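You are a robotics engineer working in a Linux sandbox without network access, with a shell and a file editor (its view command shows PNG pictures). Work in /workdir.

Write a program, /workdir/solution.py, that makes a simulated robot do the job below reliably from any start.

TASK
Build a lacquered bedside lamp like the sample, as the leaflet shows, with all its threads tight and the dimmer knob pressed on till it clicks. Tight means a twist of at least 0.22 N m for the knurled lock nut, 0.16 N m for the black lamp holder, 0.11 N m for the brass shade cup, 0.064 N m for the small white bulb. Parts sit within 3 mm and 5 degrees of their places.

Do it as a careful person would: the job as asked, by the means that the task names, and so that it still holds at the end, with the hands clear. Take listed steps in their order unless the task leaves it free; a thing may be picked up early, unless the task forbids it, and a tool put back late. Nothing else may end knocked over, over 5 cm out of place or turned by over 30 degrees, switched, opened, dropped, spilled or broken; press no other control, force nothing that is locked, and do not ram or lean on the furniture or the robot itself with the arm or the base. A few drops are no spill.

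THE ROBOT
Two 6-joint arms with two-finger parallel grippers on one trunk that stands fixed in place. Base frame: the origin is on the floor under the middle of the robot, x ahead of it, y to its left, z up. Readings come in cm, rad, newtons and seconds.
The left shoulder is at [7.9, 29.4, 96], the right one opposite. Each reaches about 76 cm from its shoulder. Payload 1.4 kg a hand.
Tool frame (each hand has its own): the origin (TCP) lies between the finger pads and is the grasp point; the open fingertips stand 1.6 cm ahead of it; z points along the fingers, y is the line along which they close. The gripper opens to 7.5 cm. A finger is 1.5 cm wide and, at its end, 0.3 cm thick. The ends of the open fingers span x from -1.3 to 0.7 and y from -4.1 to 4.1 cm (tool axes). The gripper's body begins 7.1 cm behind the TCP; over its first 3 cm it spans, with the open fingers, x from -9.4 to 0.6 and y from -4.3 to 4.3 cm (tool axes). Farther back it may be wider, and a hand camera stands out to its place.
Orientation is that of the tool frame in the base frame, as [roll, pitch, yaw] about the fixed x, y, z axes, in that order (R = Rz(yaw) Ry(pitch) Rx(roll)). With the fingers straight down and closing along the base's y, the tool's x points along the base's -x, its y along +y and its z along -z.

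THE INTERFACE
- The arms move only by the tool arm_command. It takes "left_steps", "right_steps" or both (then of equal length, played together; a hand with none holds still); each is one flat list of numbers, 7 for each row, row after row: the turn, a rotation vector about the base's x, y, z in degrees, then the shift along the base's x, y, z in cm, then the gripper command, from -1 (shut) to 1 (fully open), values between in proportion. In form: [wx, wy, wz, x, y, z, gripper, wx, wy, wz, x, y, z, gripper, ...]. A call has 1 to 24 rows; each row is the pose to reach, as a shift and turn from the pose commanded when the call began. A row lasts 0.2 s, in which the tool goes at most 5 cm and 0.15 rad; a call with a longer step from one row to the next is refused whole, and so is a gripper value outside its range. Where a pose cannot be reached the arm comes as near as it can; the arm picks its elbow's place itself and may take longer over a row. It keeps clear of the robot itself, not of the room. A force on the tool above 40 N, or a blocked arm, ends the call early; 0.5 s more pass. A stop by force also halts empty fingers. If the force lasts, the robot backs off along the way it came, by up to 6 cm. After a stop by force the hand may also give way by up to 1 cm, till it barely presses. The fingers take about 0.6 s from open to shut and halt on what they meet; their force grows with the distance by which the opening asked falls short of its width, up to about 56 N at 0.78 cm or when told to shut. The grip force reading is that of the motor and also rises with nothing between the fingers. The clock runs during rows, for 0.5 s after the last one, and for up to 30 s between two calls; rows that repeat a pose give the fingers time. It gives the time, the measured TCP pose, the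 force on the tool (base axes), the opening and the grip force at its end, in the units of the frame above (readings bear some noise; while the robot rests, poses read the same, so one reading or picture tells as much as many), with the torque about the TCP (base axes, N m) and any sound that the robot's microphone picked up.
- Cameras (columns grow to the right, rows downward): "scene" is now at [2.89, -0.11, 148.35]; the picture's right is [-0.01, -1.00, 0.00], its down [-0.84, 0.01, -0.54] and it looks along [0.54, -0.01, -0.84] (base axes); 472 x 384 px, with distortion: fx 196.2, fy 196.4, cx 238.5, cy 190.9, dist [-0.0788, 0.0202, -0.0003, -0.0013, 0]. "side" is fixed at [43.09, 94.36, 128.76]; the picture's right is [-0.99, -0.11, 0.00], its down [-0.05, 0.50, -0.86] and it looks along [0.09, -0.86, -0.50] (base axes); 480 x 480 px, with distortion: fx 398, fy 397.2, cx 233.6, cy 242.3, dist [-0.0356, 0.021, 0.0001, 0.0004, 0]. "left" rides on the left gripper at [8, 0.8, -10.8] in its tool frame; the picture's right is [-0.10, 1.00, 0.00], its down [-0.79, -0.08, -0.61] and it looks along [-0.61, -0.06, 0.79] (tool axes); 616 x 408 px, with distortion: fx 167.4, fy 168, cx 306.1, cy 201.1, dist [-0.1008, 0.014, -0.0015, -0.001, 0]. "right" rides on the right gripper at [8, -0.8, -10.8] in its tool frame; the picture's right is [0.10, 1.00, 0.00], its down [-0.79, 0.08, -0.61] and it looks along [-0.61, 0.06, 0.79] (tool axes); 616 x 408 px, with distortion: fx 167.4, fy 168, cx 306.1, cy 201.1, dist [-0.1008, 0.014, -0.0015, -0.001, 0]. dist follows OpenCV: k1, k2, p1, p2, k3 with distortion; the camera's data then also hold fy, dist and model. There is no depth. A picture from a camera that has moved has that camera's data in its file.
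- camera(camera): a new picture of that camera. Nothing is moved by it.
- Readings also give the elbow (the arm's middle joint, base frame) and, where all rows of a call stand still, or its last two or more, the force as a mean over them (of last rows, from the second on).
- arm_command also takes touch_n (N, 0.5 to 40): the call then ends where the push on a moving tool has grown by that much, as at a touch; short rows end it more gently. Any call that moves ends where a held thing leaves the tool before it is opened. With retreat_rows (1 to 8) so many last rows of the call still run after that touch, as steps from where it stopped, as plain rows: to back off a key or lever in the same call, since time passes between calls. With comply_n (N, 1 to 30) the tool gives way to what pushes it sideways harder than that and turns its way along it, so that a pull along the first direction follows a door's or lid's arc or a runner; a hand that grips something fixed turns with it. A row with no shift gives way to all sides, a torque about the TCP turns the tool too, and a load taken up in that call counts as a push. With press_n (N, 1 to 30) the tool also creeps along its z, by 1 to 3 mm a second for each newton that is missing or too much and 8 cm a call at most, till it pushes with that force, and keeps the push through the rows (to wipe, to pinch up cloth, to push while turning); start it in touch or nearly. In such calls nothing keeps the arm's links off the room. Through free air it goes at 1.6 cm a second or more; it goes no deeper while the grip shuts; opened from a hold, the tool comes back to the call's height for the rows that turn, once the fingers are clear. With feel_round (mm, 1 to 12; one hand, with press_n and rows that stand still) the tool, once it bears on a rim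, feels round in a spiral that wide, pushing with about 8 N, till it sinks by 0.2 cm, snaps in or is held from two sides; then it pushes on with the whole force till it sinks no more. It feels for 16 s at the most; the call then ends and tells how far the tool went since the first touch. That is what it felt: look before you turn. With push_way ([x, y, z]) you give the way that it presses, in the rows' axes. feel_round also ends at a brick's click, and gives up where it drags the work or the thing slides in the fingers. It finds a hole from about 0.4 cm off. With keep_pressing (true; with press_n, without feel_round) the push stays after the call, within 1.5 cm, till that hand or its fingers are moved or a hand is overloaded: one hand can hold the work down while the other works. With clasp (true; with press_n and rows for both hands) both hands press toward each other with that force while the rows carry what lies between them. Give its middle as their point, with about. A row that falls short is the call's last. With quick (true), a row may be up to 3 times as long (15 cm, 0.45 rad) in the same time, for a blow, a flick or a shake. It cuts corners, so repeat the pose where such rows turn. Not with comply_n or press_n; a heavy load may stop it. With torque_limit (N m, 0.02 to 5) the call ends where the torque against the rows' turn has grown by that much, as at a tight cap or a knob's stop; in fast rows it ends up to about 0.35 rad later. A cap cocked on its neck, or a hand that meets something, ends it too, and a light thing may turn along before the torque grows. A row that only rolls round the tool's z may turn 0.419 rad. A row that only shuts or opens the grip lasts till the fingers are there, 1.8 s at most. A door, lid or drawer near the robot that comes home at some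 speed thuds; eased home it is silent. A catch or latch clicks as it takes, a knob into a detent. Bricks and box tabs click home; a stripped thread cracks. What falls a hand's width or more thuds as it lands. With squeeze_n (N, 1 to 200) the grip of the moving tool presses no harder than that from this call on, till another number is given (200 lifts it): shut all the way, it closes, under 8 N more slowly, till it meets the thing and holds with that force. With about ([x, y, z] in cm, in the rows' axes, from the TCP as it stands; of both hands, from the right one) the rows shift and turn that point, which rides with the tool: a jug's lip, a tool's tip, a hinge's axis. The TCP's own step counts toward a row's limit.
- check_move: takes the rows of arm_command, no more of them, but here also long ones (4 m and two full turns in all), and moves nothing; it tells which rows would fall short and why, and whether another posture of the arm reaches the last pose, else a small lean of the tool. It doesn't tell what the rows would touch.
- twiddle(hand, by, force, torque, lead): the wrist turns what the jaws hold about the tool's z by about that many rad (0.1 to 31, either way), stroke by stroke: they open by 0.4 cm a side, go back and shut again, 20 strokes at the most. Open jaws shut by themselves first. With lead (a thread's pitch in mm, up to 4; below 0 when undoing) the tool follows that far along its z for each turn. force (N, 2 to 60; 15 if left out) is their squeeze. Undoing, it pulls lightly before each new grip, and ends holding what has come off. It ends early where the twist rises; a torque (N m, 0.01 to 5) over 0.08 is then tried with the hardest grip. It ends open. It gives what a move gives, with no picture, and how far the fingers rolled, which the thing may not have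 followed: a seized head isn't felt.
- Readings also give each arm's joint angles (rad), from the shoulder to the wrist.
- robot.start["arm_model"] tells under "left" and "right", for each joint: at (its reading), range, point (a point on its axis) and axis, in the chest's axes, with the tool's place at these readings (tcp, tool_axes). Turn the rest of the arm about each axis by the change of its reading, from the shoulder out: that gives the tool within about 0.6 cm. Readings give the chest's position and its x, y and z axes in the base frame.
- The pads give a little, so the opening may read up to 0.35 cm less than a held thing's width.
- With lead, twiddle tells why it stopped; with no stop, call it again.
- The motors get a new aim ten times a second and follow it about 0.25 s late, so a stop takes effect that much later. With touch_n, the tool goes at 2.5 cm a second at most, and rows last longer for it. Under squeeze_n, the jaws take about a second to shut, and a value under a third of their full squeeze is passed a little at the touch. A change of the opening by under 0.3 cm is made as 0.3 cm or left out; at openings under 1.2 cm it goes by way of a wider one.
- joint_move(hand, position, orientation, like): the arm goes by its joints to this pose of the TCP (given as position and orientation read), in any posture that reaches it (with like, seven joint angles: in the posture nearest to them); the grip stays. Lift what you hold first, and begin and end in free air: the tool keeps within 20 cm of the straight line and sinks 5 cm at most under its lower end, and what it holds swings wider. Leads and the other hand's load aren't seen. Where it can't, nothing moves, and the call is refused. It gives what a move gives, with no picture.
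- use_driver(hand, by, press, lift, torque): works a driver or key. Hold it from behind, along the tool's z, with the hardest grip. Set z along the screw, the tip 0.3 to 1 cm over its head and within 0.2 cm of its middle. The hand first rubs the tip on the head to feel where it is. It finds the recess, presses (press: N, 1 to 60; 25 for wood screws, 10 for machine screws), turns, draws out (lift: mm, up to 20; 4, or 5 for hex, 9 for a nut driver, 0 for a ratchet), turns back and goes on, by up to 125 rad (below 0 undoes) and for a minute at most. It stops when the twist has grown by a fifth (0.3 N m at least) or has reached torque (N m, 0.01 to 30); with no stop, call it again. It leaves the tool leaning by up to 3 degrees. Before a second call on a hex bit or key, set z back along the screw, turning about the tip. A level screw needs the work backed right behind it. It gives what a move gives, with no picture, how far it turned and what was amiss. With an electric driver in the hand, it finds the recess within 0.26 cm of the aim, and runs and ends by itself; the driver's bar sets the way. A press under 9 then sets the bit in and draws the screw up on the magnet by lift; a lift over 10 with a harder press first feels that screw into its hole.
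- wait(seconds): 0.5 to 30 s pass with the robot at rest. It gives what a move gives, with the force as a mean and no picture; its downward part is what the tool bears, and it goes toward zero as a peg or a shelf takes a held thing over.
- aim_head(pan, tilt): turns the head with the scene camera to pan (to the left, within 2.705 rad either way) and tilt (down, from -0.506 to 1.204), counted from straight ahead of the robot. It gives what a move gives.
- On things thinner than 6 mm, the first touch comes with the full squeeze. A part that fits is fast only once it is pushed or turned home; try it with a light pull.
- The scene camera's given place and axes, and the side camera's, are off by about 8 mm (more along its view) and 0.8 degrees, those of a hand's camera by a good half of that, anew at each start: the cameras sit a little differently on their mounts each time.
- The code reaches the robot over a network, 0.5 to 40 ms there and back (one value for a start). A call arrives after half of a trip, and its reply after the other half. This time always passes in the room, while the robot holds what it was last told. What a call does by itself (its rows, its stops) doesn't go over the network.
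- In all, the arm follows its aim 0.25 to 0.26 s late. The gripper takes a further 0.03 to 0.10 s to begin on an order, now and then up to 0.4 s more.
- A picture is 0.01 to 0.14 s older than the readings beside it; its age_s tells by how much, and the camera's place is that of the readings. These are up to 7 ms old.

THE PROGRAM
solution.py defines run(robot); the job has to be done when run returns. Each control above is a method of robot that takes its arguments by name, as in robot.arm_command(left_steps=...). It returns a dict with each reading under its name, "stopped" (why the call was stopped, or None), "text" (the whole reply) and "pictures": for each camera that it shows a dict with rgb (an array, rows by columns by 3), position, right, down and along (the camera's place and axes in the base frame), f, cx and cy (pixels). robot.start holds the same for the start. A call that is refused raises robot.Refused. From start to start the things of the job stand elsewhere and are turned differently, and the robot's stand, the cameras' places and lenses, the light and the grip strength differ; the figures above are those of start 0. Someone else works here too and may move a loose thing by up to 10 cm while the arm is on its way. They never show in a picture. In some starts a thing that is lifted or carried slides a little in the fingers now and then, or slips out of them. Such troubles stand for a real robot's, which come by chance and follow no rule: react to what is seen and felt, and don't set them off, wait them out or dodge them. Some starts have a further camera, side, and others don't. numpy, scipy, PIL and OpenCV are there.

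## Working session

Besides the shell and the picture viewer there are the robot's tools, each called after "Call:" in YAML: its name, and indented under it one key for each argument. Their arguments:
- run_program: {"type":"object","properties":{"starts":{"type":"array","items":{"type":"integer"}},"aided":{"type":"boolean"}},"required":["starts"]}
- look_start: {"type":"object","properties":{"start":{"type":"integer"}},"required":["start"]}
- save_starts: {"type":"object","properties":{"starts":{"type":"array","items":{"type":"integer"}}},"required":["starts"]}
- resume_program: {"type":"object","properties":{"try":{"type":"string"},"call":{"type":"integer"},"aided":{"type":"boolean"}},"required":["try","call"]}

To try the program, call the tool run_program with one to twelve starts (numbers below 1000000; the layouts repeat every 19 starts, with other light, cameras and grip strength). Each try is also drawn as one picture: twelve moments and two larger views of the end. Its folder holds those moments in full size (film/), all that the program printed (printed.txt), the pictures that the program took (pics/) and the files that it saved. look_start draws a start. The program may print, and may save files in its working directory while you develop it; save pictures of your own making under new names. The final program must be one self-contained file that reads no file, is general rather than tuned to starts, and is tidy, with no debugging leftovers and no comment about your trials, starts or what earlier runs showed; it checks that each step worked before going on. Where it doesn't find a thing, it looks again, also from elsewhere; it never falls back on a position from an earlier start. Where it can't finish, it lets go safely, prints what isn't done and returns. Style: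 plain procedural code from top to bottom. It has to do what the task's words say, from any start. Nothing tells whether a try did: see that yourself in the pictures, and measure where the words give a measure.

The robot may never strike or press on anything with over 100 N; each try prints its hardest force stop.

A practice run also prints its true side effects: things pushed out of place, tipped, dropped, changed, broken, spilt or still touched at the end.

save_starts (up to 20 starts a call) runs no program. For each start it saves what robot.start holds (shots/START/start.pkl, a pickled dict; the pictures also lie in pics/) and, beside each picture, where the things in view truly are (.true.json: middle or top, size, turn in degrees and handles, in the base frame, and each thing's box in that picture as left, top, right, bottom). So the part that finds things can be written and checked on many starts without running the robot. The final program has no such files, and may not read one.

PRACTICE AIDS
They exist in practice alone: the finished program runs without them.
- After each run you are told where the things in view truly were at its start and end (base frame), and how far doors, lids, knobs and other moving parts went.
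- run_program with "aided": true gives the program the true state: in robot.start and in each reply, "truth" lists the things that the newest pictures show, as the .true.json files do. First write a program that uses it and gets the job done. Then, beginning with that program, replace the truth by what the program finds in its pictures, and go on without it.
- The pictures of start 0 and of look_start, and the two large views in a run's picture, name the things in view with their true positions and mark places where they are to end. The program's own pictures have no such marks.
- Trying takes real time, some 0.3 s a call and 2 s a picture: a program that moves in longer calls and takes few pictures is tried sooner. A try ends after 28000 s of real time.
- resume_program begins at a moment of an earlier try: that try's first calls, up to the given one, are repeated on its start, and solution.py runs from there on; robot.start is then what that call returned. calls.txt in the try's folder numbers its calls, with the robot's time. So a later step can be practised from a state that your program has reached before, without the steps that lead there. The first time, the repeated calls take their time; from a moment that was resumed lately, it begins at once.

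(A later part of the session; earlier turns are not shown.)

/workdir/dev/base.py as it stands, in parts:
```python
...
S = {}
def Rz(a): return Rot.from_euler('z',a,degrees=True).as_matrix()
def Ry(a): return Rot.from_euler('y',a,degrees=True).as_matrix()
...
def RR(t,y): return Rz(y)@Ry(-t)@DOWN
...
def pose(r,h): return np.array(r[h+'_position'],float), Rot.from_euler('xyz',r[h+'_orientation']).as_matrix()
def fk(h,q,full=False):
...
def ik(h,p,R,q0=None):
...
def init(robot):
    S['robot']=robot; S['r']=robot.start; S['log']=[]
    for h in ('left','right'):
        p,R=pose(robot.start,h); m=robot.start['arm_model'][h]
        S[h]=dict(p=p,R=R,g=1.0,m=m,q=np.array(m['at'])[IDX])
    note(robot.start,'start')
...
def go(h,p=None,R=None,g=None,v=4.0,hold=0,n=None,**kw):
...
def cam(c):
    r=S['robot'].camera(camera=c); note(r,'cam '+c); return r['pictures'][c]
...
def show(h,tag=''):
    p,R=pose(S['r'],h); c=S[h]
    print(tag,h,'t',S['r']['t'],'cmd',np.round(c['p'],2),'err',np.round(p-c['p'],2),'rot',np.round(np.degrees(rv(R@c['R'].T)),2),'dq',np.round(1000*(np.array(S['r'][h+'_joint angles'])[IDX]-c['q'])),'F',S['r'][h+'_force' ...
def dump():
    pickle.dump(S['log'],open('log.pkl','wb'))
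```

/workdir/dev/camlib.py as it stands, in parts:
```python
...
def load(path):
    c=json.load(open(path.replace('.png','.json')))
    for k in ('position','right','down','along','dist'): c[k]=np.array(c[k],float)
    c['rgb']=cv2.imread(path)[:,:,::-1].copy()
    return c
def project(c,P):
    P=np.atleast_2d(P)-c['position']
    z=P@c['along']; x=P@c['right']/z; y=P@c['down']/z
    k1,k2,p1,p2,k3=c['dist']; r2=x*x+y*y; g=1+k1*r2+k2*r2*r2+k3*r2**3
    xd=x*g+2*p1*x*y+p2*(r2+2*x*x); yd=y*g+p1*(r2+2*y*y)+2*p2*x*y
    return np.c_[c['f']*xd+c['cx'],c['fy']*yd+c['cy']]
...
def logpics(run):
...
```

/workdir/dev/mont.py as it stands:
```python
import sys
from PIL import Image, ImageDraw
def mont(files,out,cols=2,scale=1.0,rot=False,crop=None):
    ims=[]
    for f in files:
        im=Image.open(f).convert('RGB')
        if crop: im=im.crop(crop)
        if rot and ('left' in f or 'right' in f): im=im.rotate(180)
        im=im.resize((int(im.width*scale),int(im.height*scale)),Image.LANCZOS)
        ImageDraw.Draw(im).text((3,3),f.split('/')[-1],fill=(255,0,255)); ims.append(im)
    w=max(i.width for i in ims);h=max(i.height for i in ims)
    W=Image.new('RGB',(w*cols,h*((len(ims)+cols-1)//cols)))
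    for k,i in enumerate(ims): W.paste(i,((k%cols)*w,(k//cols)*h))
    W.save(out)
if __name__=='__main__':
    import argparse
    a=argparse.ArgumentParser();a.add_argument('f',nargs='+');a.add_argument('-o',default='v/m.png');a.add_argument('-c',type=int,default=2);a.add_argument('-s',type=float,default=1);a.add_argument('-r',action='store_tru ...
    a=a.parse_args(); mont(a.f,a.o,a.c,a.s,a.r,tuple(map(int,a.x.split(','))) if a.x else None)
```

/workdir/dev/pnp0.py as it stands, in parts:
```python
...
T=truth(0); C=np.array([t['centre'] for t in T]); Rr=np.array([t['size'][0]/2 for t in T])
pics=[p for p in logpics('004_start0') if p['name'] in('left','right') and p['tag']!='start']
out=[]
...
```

```bash
cd /workdir; cat > dev/errm.py <<'E'
import sys; sys.path.insert(0,'dev')
from camlib import *
import base as B
cams,T,PROF=pickle.load(open('dev/ba004.pkl','rb'))
st=pickle.load(open('shots/0/start.pkl','rb'))
for h in ('left','right'):
    B.S[h]=dict(m=st['arm_model'][h],q=np.array(st['arm_model'][h]['at'])[B.IDX])
    rows=[];prev=None
    for c in cams:
        if c['name']!=h: continue
        r=c['r'];p,R=B.pose(r,h);qr=np.array(r[h+'_joint angles'])[B.IDX];q=B.ik(h,p,R,qr)[0]
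        P,Tt,ax,pt=B.fk(h,q,True);J=np.vstack([np.cross(ax,c['position']-pt).T,ax.T])
        M=np.zeros((6,6));M[:3,:3]=R;M[3:,3:]=R
        W=np.linalg.cholesky(np.linalg.inv(c['cov']*4+np.diag([.02]*3+[.0005]*3)**2)).T
        # gravity torques: masses at forearm, hand
        g=np.array([0,0,-1.]);tau=np.zeros(6)
        for m_,pos,upto in ((1.4,(pt[1]+pt[2])/2,2),(1.0,(pt[2]+pt[3])/2,3),(.9,pt[4],4),(.8,P+R@[0,0,-9],6)):
            tau[:upto]+=m_*(np.cross(pos-pt,g)*ax).sum(1)[:upto]*.098
        d=np.sign(q-prev) if prev is not None else np.zeros(6);prev=q
        rows.append(dict(J=J,M=M,W=W,x=c['x'],q=q,tau=tau,d=d,e=r[h+'_cmd'][2]-q,p=p,c=c,R=R))
    def fit(name,feat):
        A=np.vstack([r['W']@feat(r) for r in rows]);b=np.concatenate([r['W']@r['x'] for r in rows]);n=A.shape[1]
        sol=np.linalg.solve(A.T@A+np.eye(n)*1e-1,A.T@b)
        E=[]
        for r in rows:
            if np.trace(r['c']['cov'][3:,3:])>np.radians(.16)**2: continue
            e=r['x']-feat(r)@sol;E.append(np.r_[e[:3]+np.cross(e[3:],r['p']-r['c']['position']),np.degrees(r['R'].T@e[3:])])
        print(h,name,n,'chi %.2f'%np.sqrt(((A@sol-b)**2).sum()/(len(b)-n)),np.std(E,axis=0).round(2));return sol
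    fit('mount',lambda r:r['M'])
    s=fit('mount+off',lambda r:np.c_[r['M'],r['J']]);print(s)
    s=fit('+flex',lambda r:np.c_[r['M'],r['J'],r['J']*r['tau']]);print(s)
    s=fit('+dir',lambda r:np.c_[r['M'],r['J'],r['J']*r['d']]);print(s)
    s=fit('+err',lambda r:np.c_[r['M'],r['J'],r['J']*r['e']]);print(s)
    s=fit('+gain',lambda r:np.c_[r['M'],r['J'],r['J']*(r['q']-[0,.3,1.8,.5,1.57,0])]);print(s)
    s=fit('+flex+dir',lambda r:np.c_[r['M'],r['J'],r['J']*r['tau'],r['J']*r['d']]);print(s)
    s=fit('+flex+dir+gain',lambda r:np.c_[r['M'],r['J'],r['J']*r['tau'],r['J']*r['d'],r['J']*(r['q']-[0,.3,1.8,.5,1.57,0])]);print(s)
E
python3 dev/errm.py
```

```text
left mount 6 chi 7.99 [0.05 0.2  0.26 0.78 0.18 0.41]
left mount+off 12 chi 4.77 [0.07 0.22 0.24 0.28 0.14 0.17]
[-0.05   4.578  0.012  0.006 -0.014  0.394  0.001 -0.01   0.015 -0.045 -0.001  0.398]
left +flex 18 chi 3.60 [0.1  0.2  0.13 0.24 0.29 0.17]
[ 0.16  -4.282  0.351  0.001 -0.005 -0.315 -0.003 -0.057  0.042 -0.054 -0.009 -0.314  0.     0.003 -0.     0.     0.009  0.006]
left +dir 18 chi 4.56 [0.07 0.22 0.23 0.22 0.18 0.12]
[-0.239  6.454  0.011  0.008 -0.013  0.544  0.001 -0.013  0.022 -0.051  0.001  0.548 -0.001  0.    -0.001  0.001 -0.001 -0.001]
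left +err 18 chi 4.38 [0.09 0.2  0.22 0.22 0.19 0.11]
[-0.333  7.253 -0.037  0.008 -0.013  0.61   0.001 -0.012  0.023 -0.052  0.001  0.614 -0.353 -0.032 -0.086  0.063 -0.127 -0.076]
left +gain 18 chi 3.22 [0.1  0.15 0.11 0.26 0.32 0.16]
[ 0.111 -4.841  0.191  0.001 -0.005 -0.358 -0.003 -0.034  0.047 -0.062 -0.008 -0.357  0.01   0.015 -0.003  0.002  0.005  0.   ]
left +flex+dir 24 chi 3.49 [0.1  0.21 0.13 0.2  0.29 0.13]
[-0.094 -0.428  0.314  0.001 -0.004 -0.003 -0.003 -0.057  0.044 -0.057 -0.009 -0.003  0.     0.002 -0.     0.     0.009  0.005 -0.001 -0.001 -0.001 -0.    -0.001 -0.001]
left +flex+dir+gain 30 chi 2.51 [0.1  0.11 0.1  0.24 0.33 0.11]
[-0.067 -4.106  0.288 -0.002 -0.011 -0.292 -0.004 -0.004  0.039 -0.062 -0.012 -0.293  0.    -0.004  0.002  0.006 -0.032  0.053 -0.003 -0.    -0.    -0.001 -0.002 -0.001  0.02   0.05  -0.     0.009
 -0.001  0.01 ]
right mount 6 chi 6.14 [0.1  0.16 0.1  0.35 0.57 0.26]
right mount+off 12 chi 3.38 [0.09 0.16 0.1  0.16 0.19 0.14]
[ 1.024 10.79   0.399 -0.004 -0.     0.848  0.002  0.01  -0.005  0.015  0.03  -0.806]
right +flex 18 chi 3.18 [0.06 0.16 0.08 0.16 0.14 0.13]
[ 1.266 12.792  0.57  -0.001 -0.001  1.014  0.003  0.009 -0.019  0.016  0.028 -0.971  0.    -0.     0.001  0.008  0.006  0.009]
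right +dir 18 chi 2.05 [0.07 0.07 0.08 0.09 0.13 0.1 ]
[ 0.874  6.58   0.436 -0.009 -0.003  0.511  0.004  0.013 -0.013  0.022  0.036 -0.467 -0.003 -0.001  0.    -0.001 -0.001 -0.001]
right +err 18 chi 2.21 [0.07 0.09 0.07 0.1  0.13 0.1 ]
[ 1.044 10.387  0.446 -0.011 -0.002  0.821  0.005  0.011 -0.009  0.019  0.038 -0.776 -0.601 -0.083 -0.001 -0.067 -0.124 -0.054]
right +gain 18 chi 2.62 [0.07 0.09 0.08 0.12 0.15 0.17]
[ 0.63   2.488  0.446 -0.003 -0.006  0.18   0.007  0.014 -0.014  0.024  0.03  -0.137 -0.021 -0.01  -0.004 -0.008 -0.014 -0.004]
right +flex+dir 24 chi 1.82 [0.05 0.07 0.07 0.09 0.12 0.1 ]
[ 0.9    6.528  0.503 -0.006 -0.005  0.51   0.005  0.014 -0.024  0.021  0.034 -0.466  0.    -0.     0.001  0.005 -0.008  0.008 -0.003 -0.001  0.    -0.001 -0.002 -0.001]
right +flex+dir+gain 30 chi 1.75 [0.05 0.06 0.08 0.08 0.11 0.12]
[ 0.792  5.707  0.507 -0.006 -0.005  0.443  0.006  0.003 -0.015  0.018  0.034 -0.399  0.     0.001  0.     0.008 -0.011 -0.005 -0.003 -0.001  0.    -0.001 -0.001 -0.001 -0.006 -0.007  0.003  0.004
 -0.007 -0.004]
```

```bash
cd /workdir; cat >> dev/errm.py <<'E'
    print('----')
    def fit2(name,feat,sd):
        A=np.vstack([r['W']@feat(r) for r in rows]);b=np.concatenate([r['W']@r['x'] for r in rows]);n=A.shape[1];sd=np.array(sd)
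        sol=np.linalg.solve(A.T@A+np.diag(1/sd**2),A.T@b);E=[]
        for k,r in enumerate(rows):
            if np.trace(r['c']['cov'][3:,3:])>np.radians(.16)**2: continue
            m=np.ones(len(b),bool);m[6*k:6*k+6]=False
            s=np.linalg.solve(A[m].T@A[m]+np.diag(1/sd**2),A[m].T@b[m])
            e=r['x']-feat(r)@s;E.append(np.r_[e[:3]+np.cross(e[3:],r['p']-r['c']['position']),np.degrees(r['R'].T@e[3:])])
        print('##',h,name,n,'chi %.2f'%np.sqrt(((A@sol-b)**2).sum()/(len(b)-n)),'LOO',np.std(E,axis=0).round(2));return sol
    def Wd(r):
        c=r['c']['position']-[6,30 if h=='left' else -30,92];M=np.eye(6);M[:3,3:]=np.cross(np.eye(3),c).T;return M
    b0=[.5]*3+[.02]*3+[.04]*6
    s=fit2('base',lambda r:np.c_[r['M'],r['J'],Wd(r)],b0+[.5]*3+[.01]*3);print('##',s)
    s=fit2('base dir',lambda r:np.c_[r['M'],r['J'],Wd(r),r['J']*r['d']],b0+[.5]*3+[.01]*3+[.003]*6);print('##',s)
    s=fit2('base dir flex',lambda r:np.c_[r['M'],r['J'],Wd(r),r['J']*r['d'],r['J']*r['tau']],b0+[.5]*3+[.01]*3+[.003]*6+[.01]*6);print('##',s)
    s=fit2('base dir flex gain',lambda r:np.c_[r['M'],r['J'],Wd(r),r['J']*r['d'],r['J']*r['tau'],r['J']*(r['q']-[0,.3,1.8,.5,1.57,0])],b0+[.5]*3+[.01]*3+[.003]*6+[.01]*6+[.01]*6);print('##',s)
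    s=fit2('base dir flex links',lambda r:np.c_[r['M'],r['J'],Wd(r),r['J']*r['d'],r['J']*r['tau'],np.r_[B.fk(h,r['q'],True)[3][2:4].T-B.fk(h,r['q'],True)[3][1:3].T,np.zeros((3,2))]],b0+[.5]*3+[.01]*3+[.003]*6+[.01]*6+[.01]*2);print('##',s)
    s=fit2('plain',lambda r:np.c_[r['M'],r['J']],b0)
    for r in rows:
        if np.trace(r['c']['cov'][3:,3:])>np.radians(.12)**2: continue
        print('##',(1000*np.linalg.solve(r['J'],r['x']-r['M']@s[:6])).round(),r['q'].round(1),r['d'],r['tau'][1:].round(1))
E
python3 dev/errm.py | grep -A1 '##' | grep -v '^--'
```

```text
## left base 18 chi 2.53 LOO [0.05 0.14 0.04 0.16 0.12 0.16]
## [-0.301 -0.425  0.32   0.001 -0.002  0.002 -0.003  0.018 -0.001 -0.054 -0.009  0.004 -1.201 -0.052  0.017  0.003 -0.017  0.   ]
## left base dir 24 chi 1.55 LOO [0.05 0.08 0.04 0.09 0.12 0.08]
## [-0.397 -0.469  0.333 -0.002 -0.     0.006 -0.004  0.016 -0.002 -0.055 -0.011  0.006 -1.341 -0.013  0.001  0.001 -0.014  0.    -0.003 -0.    -0.001 -0.001 -0.002 -0.001]
## left base dir flex 30 chi 1.45 LOO [0.04 0.08 0.03 0.09 0.11 0.08]
## [-0.366 -0.494  0.521 -0.002  0.     0.005 -0.005  0.003  0.    -0.058 -0.013  0.005 -1.287 -0.006  0.097  0.002 -0.013  0.    -0.002 -0.    -0.    -0.001 -0.002 -0.001  0.     0.001  0.001  0.004
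 -0.001  0.001]
## left base dir flex gain 36 chi 1.38 LOO [0.04 0.07 0.04 0.09 0.1  0.09]
## [-0.363 -0.478  0.553 -0.002  0.     0.004 -0.004  0.008 -0.006 -0.055 -0.012  0.004 -1.179 -0.036  0.059  0.002 -0.014  0.    -0.003 -0.    -0.    -0.001 -0.002 -0.001  0.    -0.001  0.002  0.002
 -0.003  0.003  0.005  0.014  0.002 -0.     0.001  0.   ]
## left base dir flex links 32 chi 1.42 LOO [0.04 0.08 0.04 0.09 0.11 0.08]
## [-0.349 -0.492  0.557 -0.002  0.     0.005 -0.005  0.001  0.001 -0.057 -0.013  0.005 -1.327 -0.016  0.01   0.002 -0.013  0.    -0.002 -0.    -0.    -0.001 -0.002 -0.001  0.     0.001  0.     0.004
 -0.002  0.001  0.004  0.001]
## left plain 12 chi 4.78 LOO [0.08 0.24 0.26 0.29 0.15 0.17]
## [ -7. -17.  10. -31.  -4.   6.] [-0.4  0.5  2.  -0.2  1.4 -0.1] [0. 0. 0. 0. 0. 0.] [ 9.6  5.5  1.3  0.  -0. ]
## [ -3. -15.  29. -58.  -2.  12.] [-0.3  0.5  1.8  0.5  1.4 -0.3] [ 1. -1. -1.  1.  1. -1.] [ 9.5  5.5  0.7 -0.  -0. ]
## [ 11. -20.  41. -66.   3.  20.] [ 0.1  0.3  1.7  0.9  1.6 -0.2] [ 1. -1. -1.  1.  1.  1.] [ 8.4  5.8  0.4 -0.1  0. ]
## [  7. -17.  20. -45.   6.  14.] [ 0.1  0.3  1.8  0.4  1.6 -0.1] [ 1.  1.  1. -1.  1.  1.] [ 9.1  6.4  1.2 -0.1  0. ]
## [  0. -12.  33. -65.  -2.   8.] [-0.1  0.3  1.8  0.9  1.6 -0.1] [-1.  1.  1.  1. -1.  1.] [ 8.2  5.3  0.2 -0.   0. ]
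## [  3. -20.  36. -56.   3.  15.] [ 0.   0.6  1.2  0.9  1.6 -0.1] [ 1.  1. -1. -1. -1. -1.] [10.8  6.2  0.8 -0.   0. ]
## [  3. -23.  18. -42.   2.  12.] [-0.4 -0.   2.2  0.3  1.4 -0.4] [-1. -1.  1. -1. -1. -1.] [ 6.   6.2  1.1 -0.   0. ]
## [  4. -19.  10. -32.  -1.  13.] [ 0.3 -0.1  2.2  0.4  1.8  0.3] [ 1. -1. -1.  1.  1.  1.] [ 5.5  6.5  1.2 -0.  -0. ]
## [  7. -15.  12. -36.  -1.  11.] [0.2 0.1 2.1 0.4 1.8 0.4] [-1.  1. -1.  1. -1.  1.] [ 7.   6.2  1.1  0.  -0. ]
## [  5. -28.  14. -31.   4.  12.] [-0.3 -0.1  2.2  0.2  1.3 -0.3] [-1. -1.  1. -1. -1. -1.] [ 5.6  6.4  1.3  0.1 -0. ]
## [-11. -18.  11. -35. -12.   3.] [-0.2 -0.   2.4  0.2  1.7  0.2] [ 1.  1.  1. -1.  1.  1.] [ 5.7  5.7  1.1  0.  -0. ]
## [ -0. -16.  34. -58.   1.  13.] [0.1 0.8 1.1 0.8 1.6 0.2] [ 1.  1. -1.  1. -1.  1.] [12.5  6.1  0.7  0.  -0. ]
## [ 10. -11.  28. -61.   7.  23.] [ 0.1  0.3  2.   0.6  1.5 -0.2] [ 1. -1.  1. -1. -1. -1.] [ 7.7  5.2  0.5 -0.   0. ]
## [ -6. -13.  13. -39. -15.   2.] [-0.2  0.5  1.9  0.1  1.6  0.2] [-1. -1.  1. -1.  1.  1.] [ 9.7  5.7  1.1  0.1 -0. ]
## [ 11. -21.  17. -39.  10.  17.] [-0.   0.1  2.5 -0.1  1.5 -0.3] [ 1. -1.  1. -1.  1.  1.] [ 6.1  5.1  1.2 -0.1  0.1]
## [  6. -36.  75. -84.  -1.  12.] [-0.2  0.8  1.   1.1  1.5 -0.3] [-1.  1. -1.  1.  1.  1.] [12.5  6.   0.5 -0.1  0. ]
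## [ 10. -23.  29. -49.   8.  13.] [-0.1  0.6  1.7  0.1  1.2 -0.3] [-1.  1. -1. -1. -1. -1.] [11.2  5.9  1.2  0.1 -0. ]
## [  1.  -9.  23. -56.  -6.   9.] [-0.2  0.6  1.8  0.3  1.5 -0.1] [-1. -1.  1.  1.  1.  1.] [10.1  5.2  0.7 -0.  -0. ]
## [ -1. -11.  22. -51.  -6.  10.] [0.1 0.2 2.  0.7 1.6 0.2] [ 1. -1.  1.  1.  1.  1.] [7.3 5.8 0.6 0.  0. ]
## [-12. -14.   9. -36. -14.   2.] [-0.4 -0.   2.3  0.2  1.6 -0. ] [-1. -1.  1. -1. -1. -1.] [ 5.9  6.   1.1 -0.   0. ]
right mount 6 chi 6.14 [0.1  0.16 0.1  0.35 0.57 0.26]
## right base 18 chi 2.49 LOO [0.06 0.11 0.07 0.15 0.13 0.14]
## [ 0.473  0.056 -0.015 -0.009 -0.001  0.011  0.008  0.009  0.007  0.018  0.037  0.036  0.718  0.29  -0.432  0.    -0.013  0.   ]
## right base dir 24 chi 1.14 LOO [0.04 0.04 0.05 0.05 0.1  0.06]
## [ 0.482  0.142  0.105 -0.008 -0.002  0.007  0.008  0.014 -0.005  0.026  0.036  0.042  0.5    0.058 -0.467 -0.001 -0.014  0.001 -0.003 -0.001 -0.    -0.001 -0.002 -0.001]
## right base dir flex 30 chi 1.00 LOO [0.04 0.04 0.05 0.05 0.06 0.06]
## [ 0.529  0.183  0.288 -0.006 -0.002  0.006  0.008  0.004 -0.003  0.021  0.033  0.042  0.596  0.05  -0.291 -0.001 -0.013  0.    -0.003 -0.001 -0.    -0.001 -0.002 -0.001  0.     0.001  0.001  0.003
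  0.008  0.008]
## right base dir flex gain 36 chi 0.93 LOO [0.04 0.04 0.05 0.04 0.07 0.07]
## [ 0.49   0.213  0.269 -0.007 -0.     0.007  0.007 -0.007  0.001  0.021  0.033  0.042  0.618  0.034 -0.374 -0.002 -0.013  0.    -0.003 -0.001 -0.    -0.001 -0.001 -0.001  0.     0.001  0.     0.004
  0.009 -0.001  0.001 -0.004  0.001  0.001 -0.002 -0.004]
## right base dir flex links 32 chi 0.99 LOO [0.04 0.04 0.05 0.05 0.07 0.06]
## [ 0.534  0.196  0.3   -0.006 -0.002  0.006  0.008  0.002 -0.004  0.023  0.033  0.042  0.594  0.031 -0.391 -0.001 -0.013  0.    -0.003 -0.001 -0.    -0.001 -0.002 -0.001  0.     0.001  0.001  0.003
  0.007  0.009  0.003 -0.   ]
## right plain 12 chi 3.41 LOO [0.09 0.18 0.11 0.17 0.19 0.15]
## [-4. 11. -6. 12. 28. 29.] [ 0.3 -0.   2.3  0.2  1.7  0. ] [ 1.  1.  1. -1.  1. -1.] [ 5.7  5.8  1.1 -0.1  0. ]
## [ 8.  9.  0.  7. 34. 35.] [-0.  -0.   2.3  0.4  1.6  0.2] [-1. -1. -1.  1. -1.  1.] [ 5.4  5.6  0.8  0.1 -0. ]
## [ -1.  20. -27.  34.  31.  32.] [ 0.2  0.4  1.6  0.4  1.3 -0.6] [ 1.  1. -1.  1. -1. -1.] [10.2  6.6  1.3 -0.   0.1]
## [ 3. 14. -6. 11. 27. 29.] [0.2 0.  2.3 0.3 1.7 0.1] [-1. -1.  1. -1.  1.  1.] [ 6.   5.6  0.9 -0.   0. ]
## [ 7. 11. -5. 14. 31. 36.] [-0.  -0.   2.   0.5  1.5 -0.3] [-1. -1. -1.  1. -1. -1.] [ 6.3  6.3  1.  -0.1  0. ]
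## [ 0.  8. -6. 15. 33. 30.] [0.3 0.4 1.7 0.7 1.7 0.2] [ 1.  1. -1.  1.  1.  1.] [ 9.2  5.7  0.6 -0.   0. ]
## [ 3. 12. -2.  9. 26. 31.] [ 0.2 -0.1  2.4  0.2  1.7 -0.1] [-1. -1.  1. -1.  1. -1.] [ 5.1  6.2  1.2 -0.1  0.1]
## [  6.  15. -14.  22.  30.  37.] [-0.1  0.3  2.1 -0.1  1.4 -0.3] [-1.  1. -1. -1. -1. -1.] [8.7 5.8 1.3 0.  0. ]
## [-5. 14. -4.  9. 24. 29.] [ 0.2 -0.2  2.5  0.1  1.7 -0.1] [ 1. -1.  1.  1.  1.  1.] [ 4.7  6.1  1.3 -0.1  0.1]
## [  4.  14. -14.  22.  31.  30.] [ 0.1  0.3  2.1  0.1  1.4 -0. ] [-1.  1. -1.  1. -1.  1.] [ 8.5  5.8  1.2  0.1 -0. ]
## [-1.  9. -2. 12. 31. 29.] [0.4 0.4 1.8 0.4 1.8 0.2] [ 1. -1.  1. -1.  1. -1.] [ 9.5  6.1  1.  -0.1  0. ]
## [ 6.  8. -2. 12. 34. 33.] [0.2 0.2 1.9 0.6 1.6 0.1] [-1. -1.  1.  1. -1. -1.] [ 7.4  6.1  0.8  0.  -0. ]
## [ 6. 12. -7. 16. 30. 36.] [ 0.   0.1  2.1  0.   1.5 -0.1] [-1. -1.  1. -1. -1. -1.] [ 7.4  6.2  1.3  0.  -0. ]
## [  9.   6. -13.  21.  32.  36.] [-0.1  0.5  1.3  1.3  1.6  0.1] [-1.  1. -1.  1.  1.  1.] [ 9.9  5.5  0.1  0.  -0. ]
## [ 5.  4. -0. 13. 34. 33.] [0.2 0.3 1.5 1.1 1.6 0.3] [ 1. -1.  1. -1.  1.  1.] [ 8.5  5.8  0.4  0.1 -0. ]
## [ 3.  9. -3. 12. 33. 35.] [0.  0.1 2.  0.6 1.6 0. ] [ 1. -1.  1.  1. -1. -1.] [ 6.6  6.   0.8  0.  -0. ]
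## [-7. 15. -8. 15. 27. 27.] [ 0.3 -0.   2.4  0.   1.6 -0.1] [ 1. -1.  1. -1. -1. -1.] [ 5.6  5.9  1.3 -0.   0. ]
## [ 3. 11. -6. 13. 28. 30.] [ 0.2 -0.   2.2  0.4  1.6 -0.2] [-1.  1. -1.  1.  1. -1.] [ 5.8  6.   1.  -0.1  0. ]
## [  5.  13. -11.  21.  30.  36.] [-0.1  0.3  1.7  0.5  1.3 -0.3] [-1.  1. -1.  1. -1. -1.] [ 9.2  6.5  1.2  0.1 -0. ]
## [-0.  9.  0.  8. 29. 31.] [ 0.2 -0.   2.2  0.5  1.6  0.2] [ 1. -1.  1. -1.  1.  1.] [ 5.9  6.1  0.9  0.  -0. ]
## [-3. 13. -8. 20. 31. 31.] [0.2 0.3 2.  0.1 1.3 0. ] [ 1.  1.  1. -1. -1. -1.] [ 8.5  6.2  1.3  0.1 -0.1]
```

```bash
cd /workdir; cat dev/base.py > solution.py; cat >> solution.py <<'E'
def run(robot):
    init(robot)
    go('left',[42,6,97],RR(35,-35),hold=3)
    go('right',[34,-14,97],RR(50,50),hold=3); cam('right')
    go('right',[38,-6,95],RR(55,55),hold=3); cam('right')
    go('left',g=-1,hold=5); cam('right'); cam('left')
    go('left',[42,6,97],RR(35,-35)@Rz(90),hold=3,g=1); cam('right')
    go('left',[42,6,97],RR(35,-35)@Rz(-90),hold=3,g=1); cam('right')
    go('left',[42,6,97],RR(35,-35),hold=3,g=1)
    go('right',[44,-10,88],RR(50,45),hold=3); cam('right')
    go('right',[52,-4,84],RR(45,45),hold=3); cam('right')
    go('right',[52,-4,94],RR(50,45),hold=3); cam('right')
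    go('right',[44,-14,88],RR(40,45),hold=3)
    go('left',[48,9,85],RR(40,-27),hold=3); cam('left')
    go('left',[54.7,5.3,82],RR(40,-27),hold=5,v=2); cam('left'); cam('right'); show('left')
    go('left',g=-1,hold=5,squeeze_n=20); show('left')
    for k in range(1,7):
        go('left',np.array([54.7,5.3,82])+k*0.7*np.array([-.89,.45,0]),hold=3); show('left')
    cam('right'); cam('left')
    go('left',g=1,hold=5); show('left')
    go('left',[44,11,85],RR(40,-27),hold=3);cam('right')
    dump()
E
```

```text
(no output)
```

Call:
run_program:
  starts: [0]

```text
start 0: the program ran to its end; ended at 51 s after 38 calls; force stops 0; side effects: none; picture: runs/005_start0/film.png
truly, at the start (base frame, cm): red cone middle [37.6, 9.6, 74.9], turned 43.0 degrees; yellow disc middle [44.5, 44.5, 74.4], turned -46.0 degrees; green bead middle [68.5, 36.2, 74.9], turned -47.0 degrees; brass spacer middle [56.9, 34.2, 74.4], turned 66.0 degrees; black vase middle [54.0, 25.7, 75.6], turned -28.0 degrees; brass spacer middle [52.7, 41.0, 74.4], turned 56.0 degrees; red bead middle [44.0, 21.2, 74.9], turned -10.0 degrees; yellow disc middle [40.2, 31.5, 74.4], turned -21.0 degrees; blue bead middle [66.5, 44.6, 74.9], turned -105.0 degrees; green neck middle [68.5, 10.5, 74.7], turned 16.0 degrees; amber lamp shade middle [55.9, -27.6, 77.9], turned -107.0 degrees; black shade crown middle [59.2, -13.8, 75.0], turned 63.0 degrees; knurled lock nut middle [43.4, -3.7, 74.4], turned 81.0 degrees; black lamp holder middle [52.7, -37.5, 75.7], turned 28.0 degrees; brass shade cup middle [67.4, -3.2, 74.7], turned -7.0 degrees; small white bulb middle [44.3, -37.1, 75.3], turned -118.0 degrees
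truly, at the end (base frame, cm): red cone middle [37.6, 9.6, 74.9], turned 43.0 degrees; yellow disc middle [44.5, 44.5, 74.4], turned -46.0 degrees; green bead middle [68.5, 36.2, 74.9], turned -47.0 degrees; brass spacer middle [56.9, 34.2, 74.4], turned 66.0 degrees; black vase middle [54.0, 25.7, 75.6], turned -28.0 degrees; brass spacer middle [52.7, 41.0, 74.4], turned 56.0 degrees; red bead middle [44.0, 21.2, 74.9], turned -10.0 degrees; yellow disc middle [40.2, 31.5, 74.4], turned -21.0 degrees; blue bead middle [66.5, 44.6, 74.9], turned -105.0 degrees; green neck middle [68.5, 10.5, 74.7], turned 16.0 degrees; amber lamp shade middle [55.9, -27.6, 77.9], turned -107.0 degrees; black shade crown middle [59.2, -13.8, 75.0], turned 63.0 degrees; knurled lock nut middle [43.4, -3.7, 74.4], turned 81.0 degrees; black lamp holder middle [52.7, -37.5, 75.7], turned 28.0 degrees; brass shade cup middle [67.4, -3.2, 74.7], turned -7.0 degrees; small white bulb middle [44.3, -37.1, 75.3], turned -118.0 degrees
 left t 35.3 cmd [54.7  5.3 82. ] err [-0.18 -0.27  0.58] rot [-0.9  -0.75 -0.47] dq [  2. -20.  21. -20. -10.  -0.] F [-7.6, 4.1, 0.7] T [-0.08, -0.06, -0.01] w 7.46 0.1 
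 left t 39.1 cmd [54.7  5.3 82. ] err [-0.3  -0.72  0.65] rot [ 0.63 -1.44 -2.11] dq [ 16. -19.  12. -11.   2. -29.] F [-6.1, 0.5, 2.0] T [0.5, -0.41, 0.0] w 4.08 16.6 
 left t 40.5 cmd [54.08  5.62 82.  ] err [ 0.29 -1.    0.66] rot [ 0.58 -1.55 -2.16] dq [ 16.   4. -27.   3.   2. -29.] F [2.7, -5.2, 3.4] T [0.69, -0.3, 0.11] w 4.08 16.6 
 left t 41.8 cmd [53.45  5.93 82.  ] err [ 0.78 -1.22  0.66] rot [ 0.14 -2.42 -2.17] dq [ 16.  12. -30. -18.   2. -29.] F [6.1, -6.2, 1.6] T [0.75, 0.02, 0.01] w 4.08 17.2 
 left t 43.2 cmd [52.83  6.24 82.  ] err [ 1.23 -1.44  0.74] rot [-0.35 -3.46 -2.08] dq [ 16.  19. -35. -40.   2. -29.] F [7.3, -6.9, 0.6] T [0.62, 0.12, -0.09] w 4.08 17.1 
 left t 44.5 cmd [52.21  6.56 82.  ] err [ 1.57 -1.54  0.83] rot [-0.86 -4.22 -2.03] dq [ 14.  21. -34. -60.  -0. -29.] F [9.1, -7.1, -2.0] T [0.42, 0.17, -0.12] w 4.06 16.7 
 left t 45.9 cmd [51.58  6.88 82.  ] err [ 1.66 -1.54  0.95] rot [-1.1  -4.29 -2.13] dq [ 14.  19. -34. -62.  -2. -29.] F [9.2, -7.2, -0.8] T [0.42, 0.18, -0.15] w 4.06 15.8 
 left t 47.2 cmd [50.96  7.19 82.  ] err [ 1.72 -1.56  1.08] rot [-1.29 -4.57 -2.05] dq [ 13.  18. -32. -64.  -4. -28.] F [8.0, -5.8, -1.2] T [0.46, 0.16, -0.15] w 4.06 17.1 
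 left t 49.3 cmd [50.96  7.19 82.  ] err [ 0.39 -0.41 -0.29] rot [-0.11 -0.84 -0.86] dq [  4.  16.  -8. -22.  -4. -12.] F [4.1, -2.1, -1.4] T [0.02, -0.1, -0.04] w 7.46 0.1
```

```bash
cd /workdir; D=$(ls -d runs/*|tail -1); python3 dev/mont.py -r -c 3 -s 0.95 $(ls $D/pics/*right.png | sed -n 2,13p) $(ls $D/pics/*left.png | sed -n 4p)
```

```text
(no output)
```

View /workdir/v/m.png

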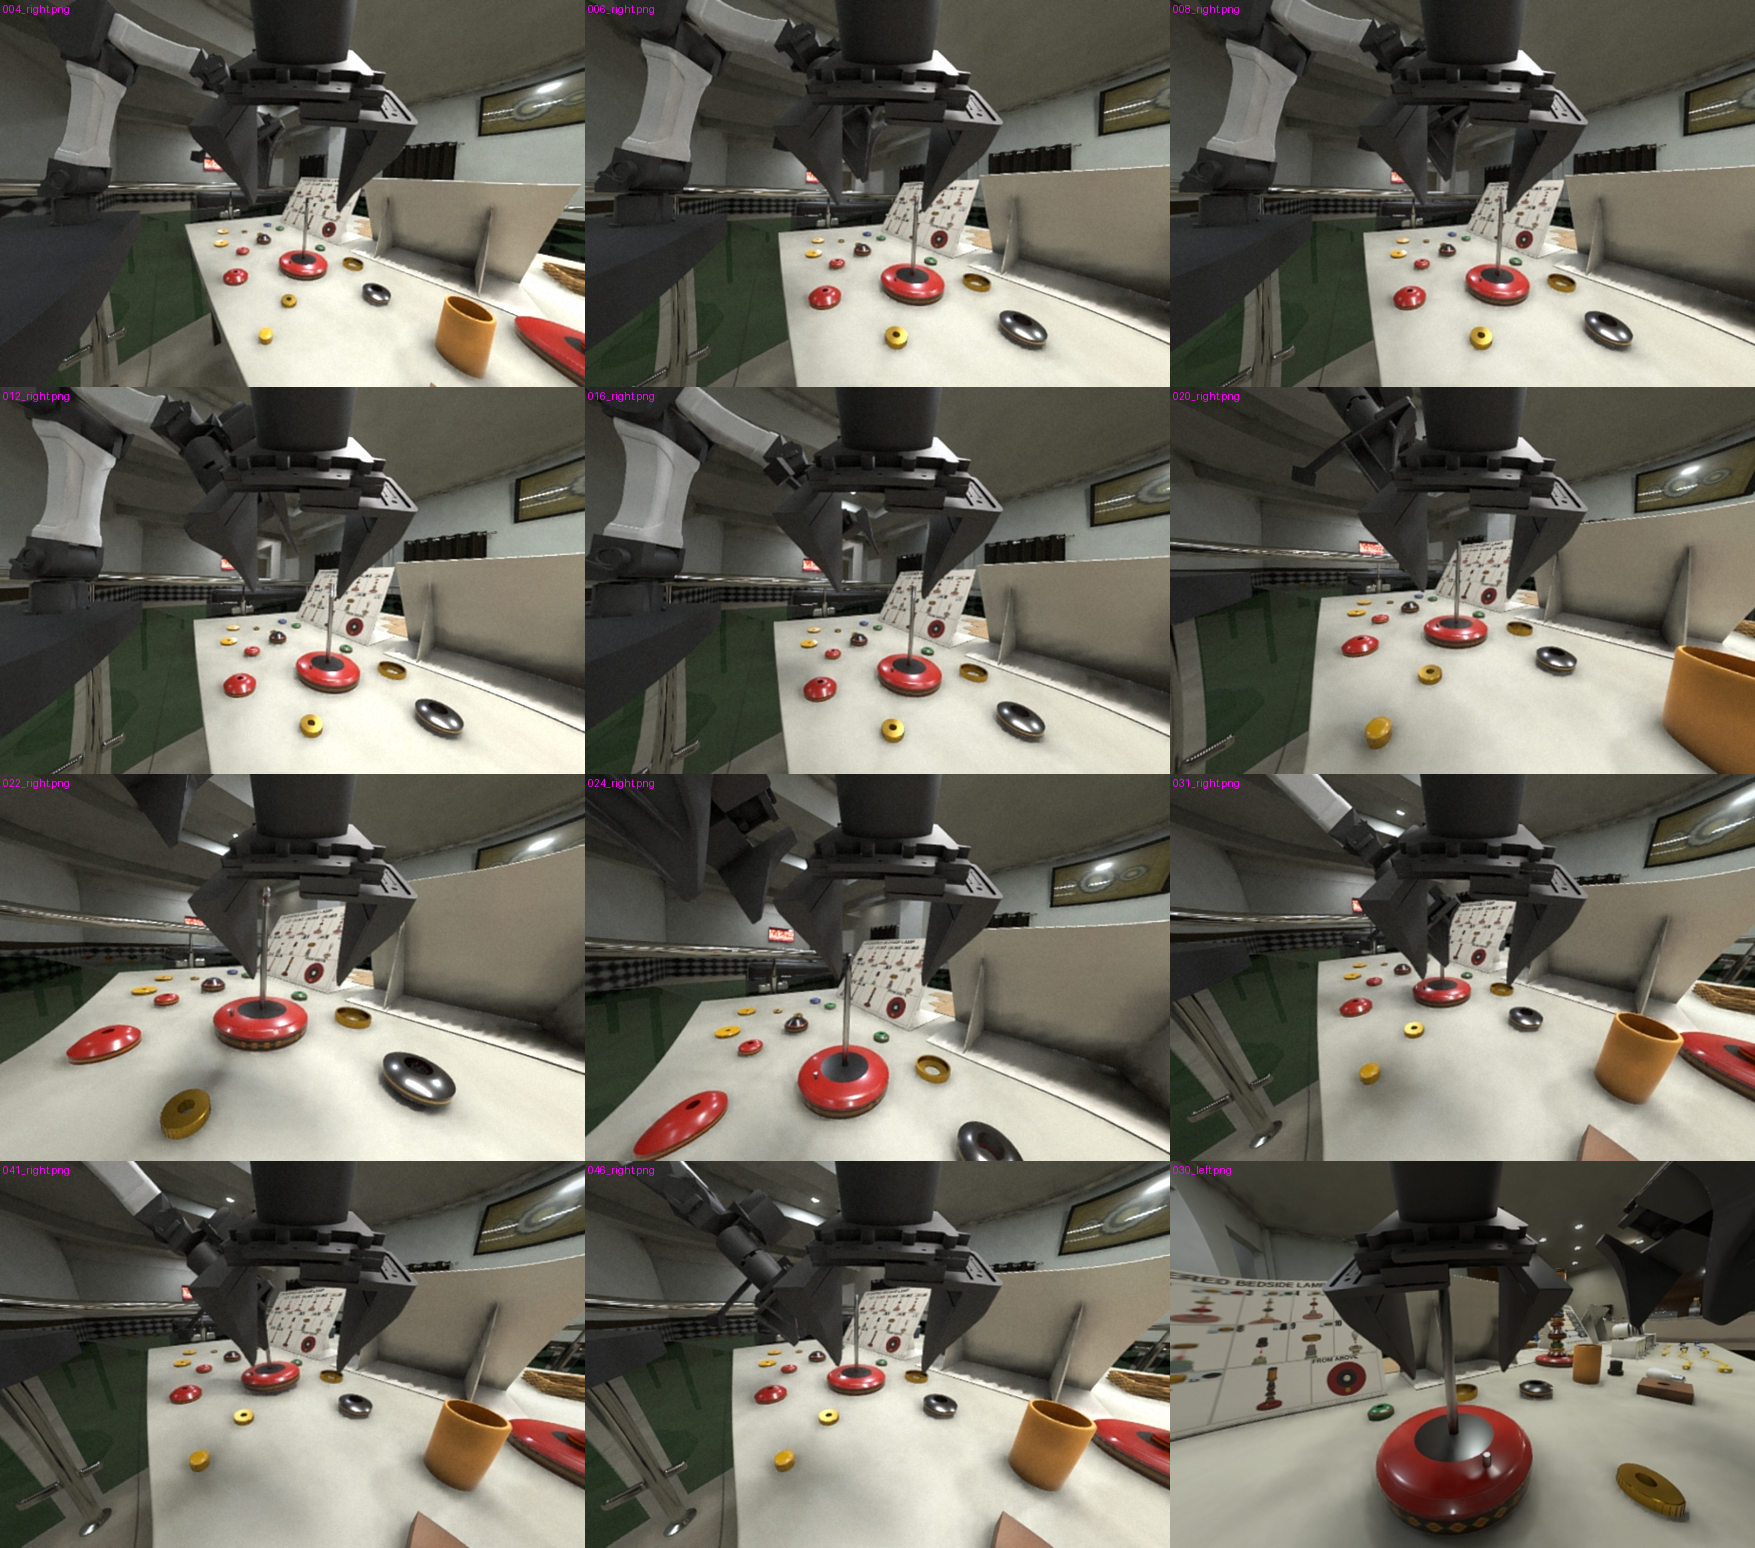

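```bash
cd /workdir; cat dev/base.py > solution.py; cat >> solution.py <<'E'
def run(robot):
    init(robot)
    go('left',[45,50,106],RR(40,0),hold=3); cam('side')
    go('left',[45,50,106],RR(40,0)@Rz(30),hold=3); cam('side')
    go('left',[45,50,106],RR(40,0)@Rz(-30),hold=3); cam('side')
    go('left',[45,50,106],RR(40,0)@Rz(-90),hold=3); cam('side')
    go('left',[45,50,106],RR(40,0)@Rz(90),hold=3); cam('side')
    go('left',[45,50,106],RR(40,0)@Rz(90),hold=5,g=-1); cam('side')
    go('left',[45,50,106],RR(40,0)@Rz(-90),hold=5,g=-1); cam('side')
    go('left',[45,50,106],RR(40,0)@Rz(-30),hold=3); cam('side')
    dump()
E
```

```text
(no output)
```

Call:
run_program:
  starts: [0]

```text
start 0: the program ran to its end; ended at 29 s after 18 calls; force stops 0; side effects: none; picture: runs/006_start0/film.png
truly, at the start (base frame, cm): red cone middle [37.6, 9.6, 74.9], turned 43.0 degrees; yellow disc middle [44.5, 44.5, 74.4], turned -46.0 degrees; green bead middle [68.5, 36.2, 74.9], turned -47.0 degrees; brass spacer middle [56.9, 34.2, 74.4], turned 66.0 degrees; black vase middle [54.0, 25.7, 75.6], turned -28.0 degrees; brass spacer middle [52.7, 41.0, 74.4], turned 56.0 degrees; red bead middle [44.0, 21.2, 74.9], turned -10.0 degrees; yellow disc middle [40.2, 31.5, 74.4], turned -21.0 degrees; blue bead middle [66.5, 44.6, 74.9], turned -105.0 degrees; green neck middle [68.5, 10.5, 74.7], turned 16.0 degrees; amber lamp shade middle [55.9, -27.6, 77.9], turned -107.0 degrees; black shade crown middle [59.2, -13.8, 75.0], turned 63.0 degrees; knurled lock nut middle [43.4, -3.7, 74.4], turned 81.0 degrees; black lamp holder middle [52.7, -37.5, 75.7], turned 28.0 degrees; brass shade cup middle [67.4, -3.2, 74.7], turned -7.0 degrees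; small white bulb middle [44.3, -37.1, 75.3], turned -118.0 degrees
truly, at the end (base frame, cm): red cone middle [37.6, 9.6, 74.9], turned 43.0 degrees; yellow disc middle [44.5, 44.5, 74.4], turned -46.0 degrees; green bead middle [68.5, 36.2, 74.9], turned -47.0 degrees; brass spacer middle [56.9, 34.2, 74.4], turned 66.0 degrees; black vase middle [54.0, 25.7, 75.6], turned -28.0 degrees; brass spacer middle [52.7, 41.0, 74.4], turned 56.0 degrees; red bead middle [44.0, 21.2, 74.9], turned -10.0 degrees; yellow disc middle [40.2, 31.5, 74.4], turned -21.0 degrees; blue bead middle [66.5, 44.6, 74.9], turned -105.0 degrees; green neck middle [68.5, 10.5, 74.7], turned 16.0 degrees; amber lamp shade middle [55.9, -27.6, 77.9], turned -107.0 degrees; black shade crown middle [59.2, -13.8, 75.0], turned 63.0 degrees; knurled lock nut middle [43.4, -3.7, 74.4], turned 81.0 degrees; black lamp holder middle [52.7, -37.5, 75.7], turned 28.0 degrees; brass shade cup middle [67.4, -3.2, 74.7], turned -7.0 degrees; small white bulb middle [44.3, -37.1, 75.3], turned -118.0 degrees
```

```bash
cd /workdir; cat > dev/grip.py <<'E'
import sys; sys.path.insert(0,'dev')
from camlib import *
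import base as B
P=[p for p in logpics('006_start0') if p['name']=='side' and p['tag']!='start']
ims=[]
for c in P:
    p,R=B.pose(c['r'],'left');p=p+[.3,-.1,.3];R=R@B.Ry(-3)
    v=R.T@(p-c['position']);v/=np.linalg.norm(v)
    a=0 if abs(v[1])>abs(v[0]) else 1
    g=np.arange(-11,11,.05);z=np.arange(-18,4,.05);X,Z=np.meshgrid(g,z);Q=np.zeros(X.shape+(3,));Q[...,a]=X;Q[...,2]=Z
    uv=project(c,Q.reshape(-1,3)@R.T+p).reshape(X.shape+(2,)).astype(np.float32)
    im=cv2.remap(c['rgb'],uv[...,0],uv[...,1],cv2.INTER_CUBIC);im=(255*(im/255.)**.55).astype(np.uint8)
    for i in range(20,440,40):
        for j in range(0,440,40): cv2.circle(im,(i,j),1,(255,0,255),-1)
    cv2.circle(im,(220,360),3,(255,0,0),-1);cv2.putText(im,'xy'[a]+str(v.round(2)),(2,12),0,.45,(255,255,0));ims.append(im)
cv2.imwrite('v/m.png',np.vstack([np.hstack(ims[:4]),np.hstack(ims[4:])])[:,:,::-1])
E
python3 dev/grip.py
```

```text
(no output)
```

View /workdir/v/m.png

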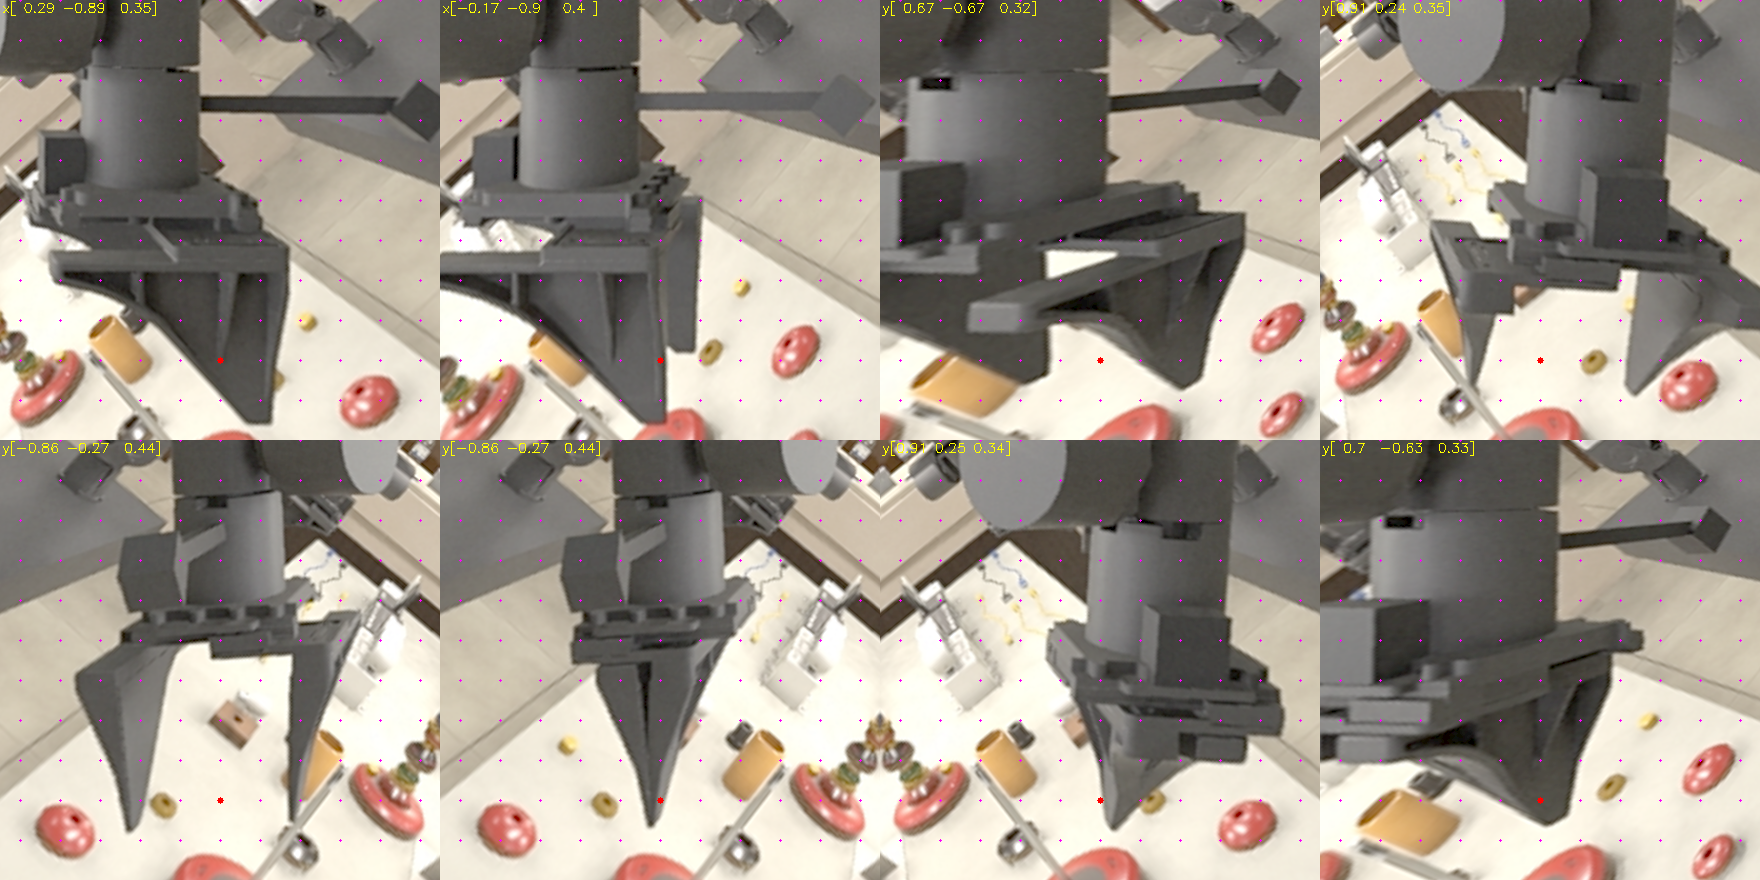

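```bash
cd /workdir
python3 - <<'E'
import sys; sys.path.insert(0,'dev')
from camlib import *
import base as B
ims=[]
P=[p for p in logpics('004_start0') if p['name'] in('left','right')]
for k in (0,6,15,28,32,45):
    c=P[k];h=c['name'];p,R=B.pose(c['r'],h);w=c['r'][h+'_width']
    im=cv2.resize(c['rgb'][150:270,215:400],None,fx=4.6,fy=4.6,interpolation=cv2.INTER_CUBIC);im=(255*(im/255.)**.6).astype(np.uint8)
    for s in(-1,1):
        for X in ([.7,w/2*s,1.6],[-.5,w/2*s,1.6],[.7,(w/2+.3)*s,1.6],[0,w/2*s,0],[-5.5,w/2*s,-4]):
            u=(project(c,p+R@X)[0]-[215,150]+.5)*4.6-.5;cv2.circle(im,tuple(np.round(u).astype(int)),2,(255,0,255),-1)
    cv2.putText(im,h+str(w),(2,14),0,.5,(255,255,0));ims.append(im)
cv2.imwrite('v/m.png',np.vstack([np.hstack(ims[i:i+2]) for i in (0,2,4)])[:,:,::-1])
E
```

```text
(no output)
```

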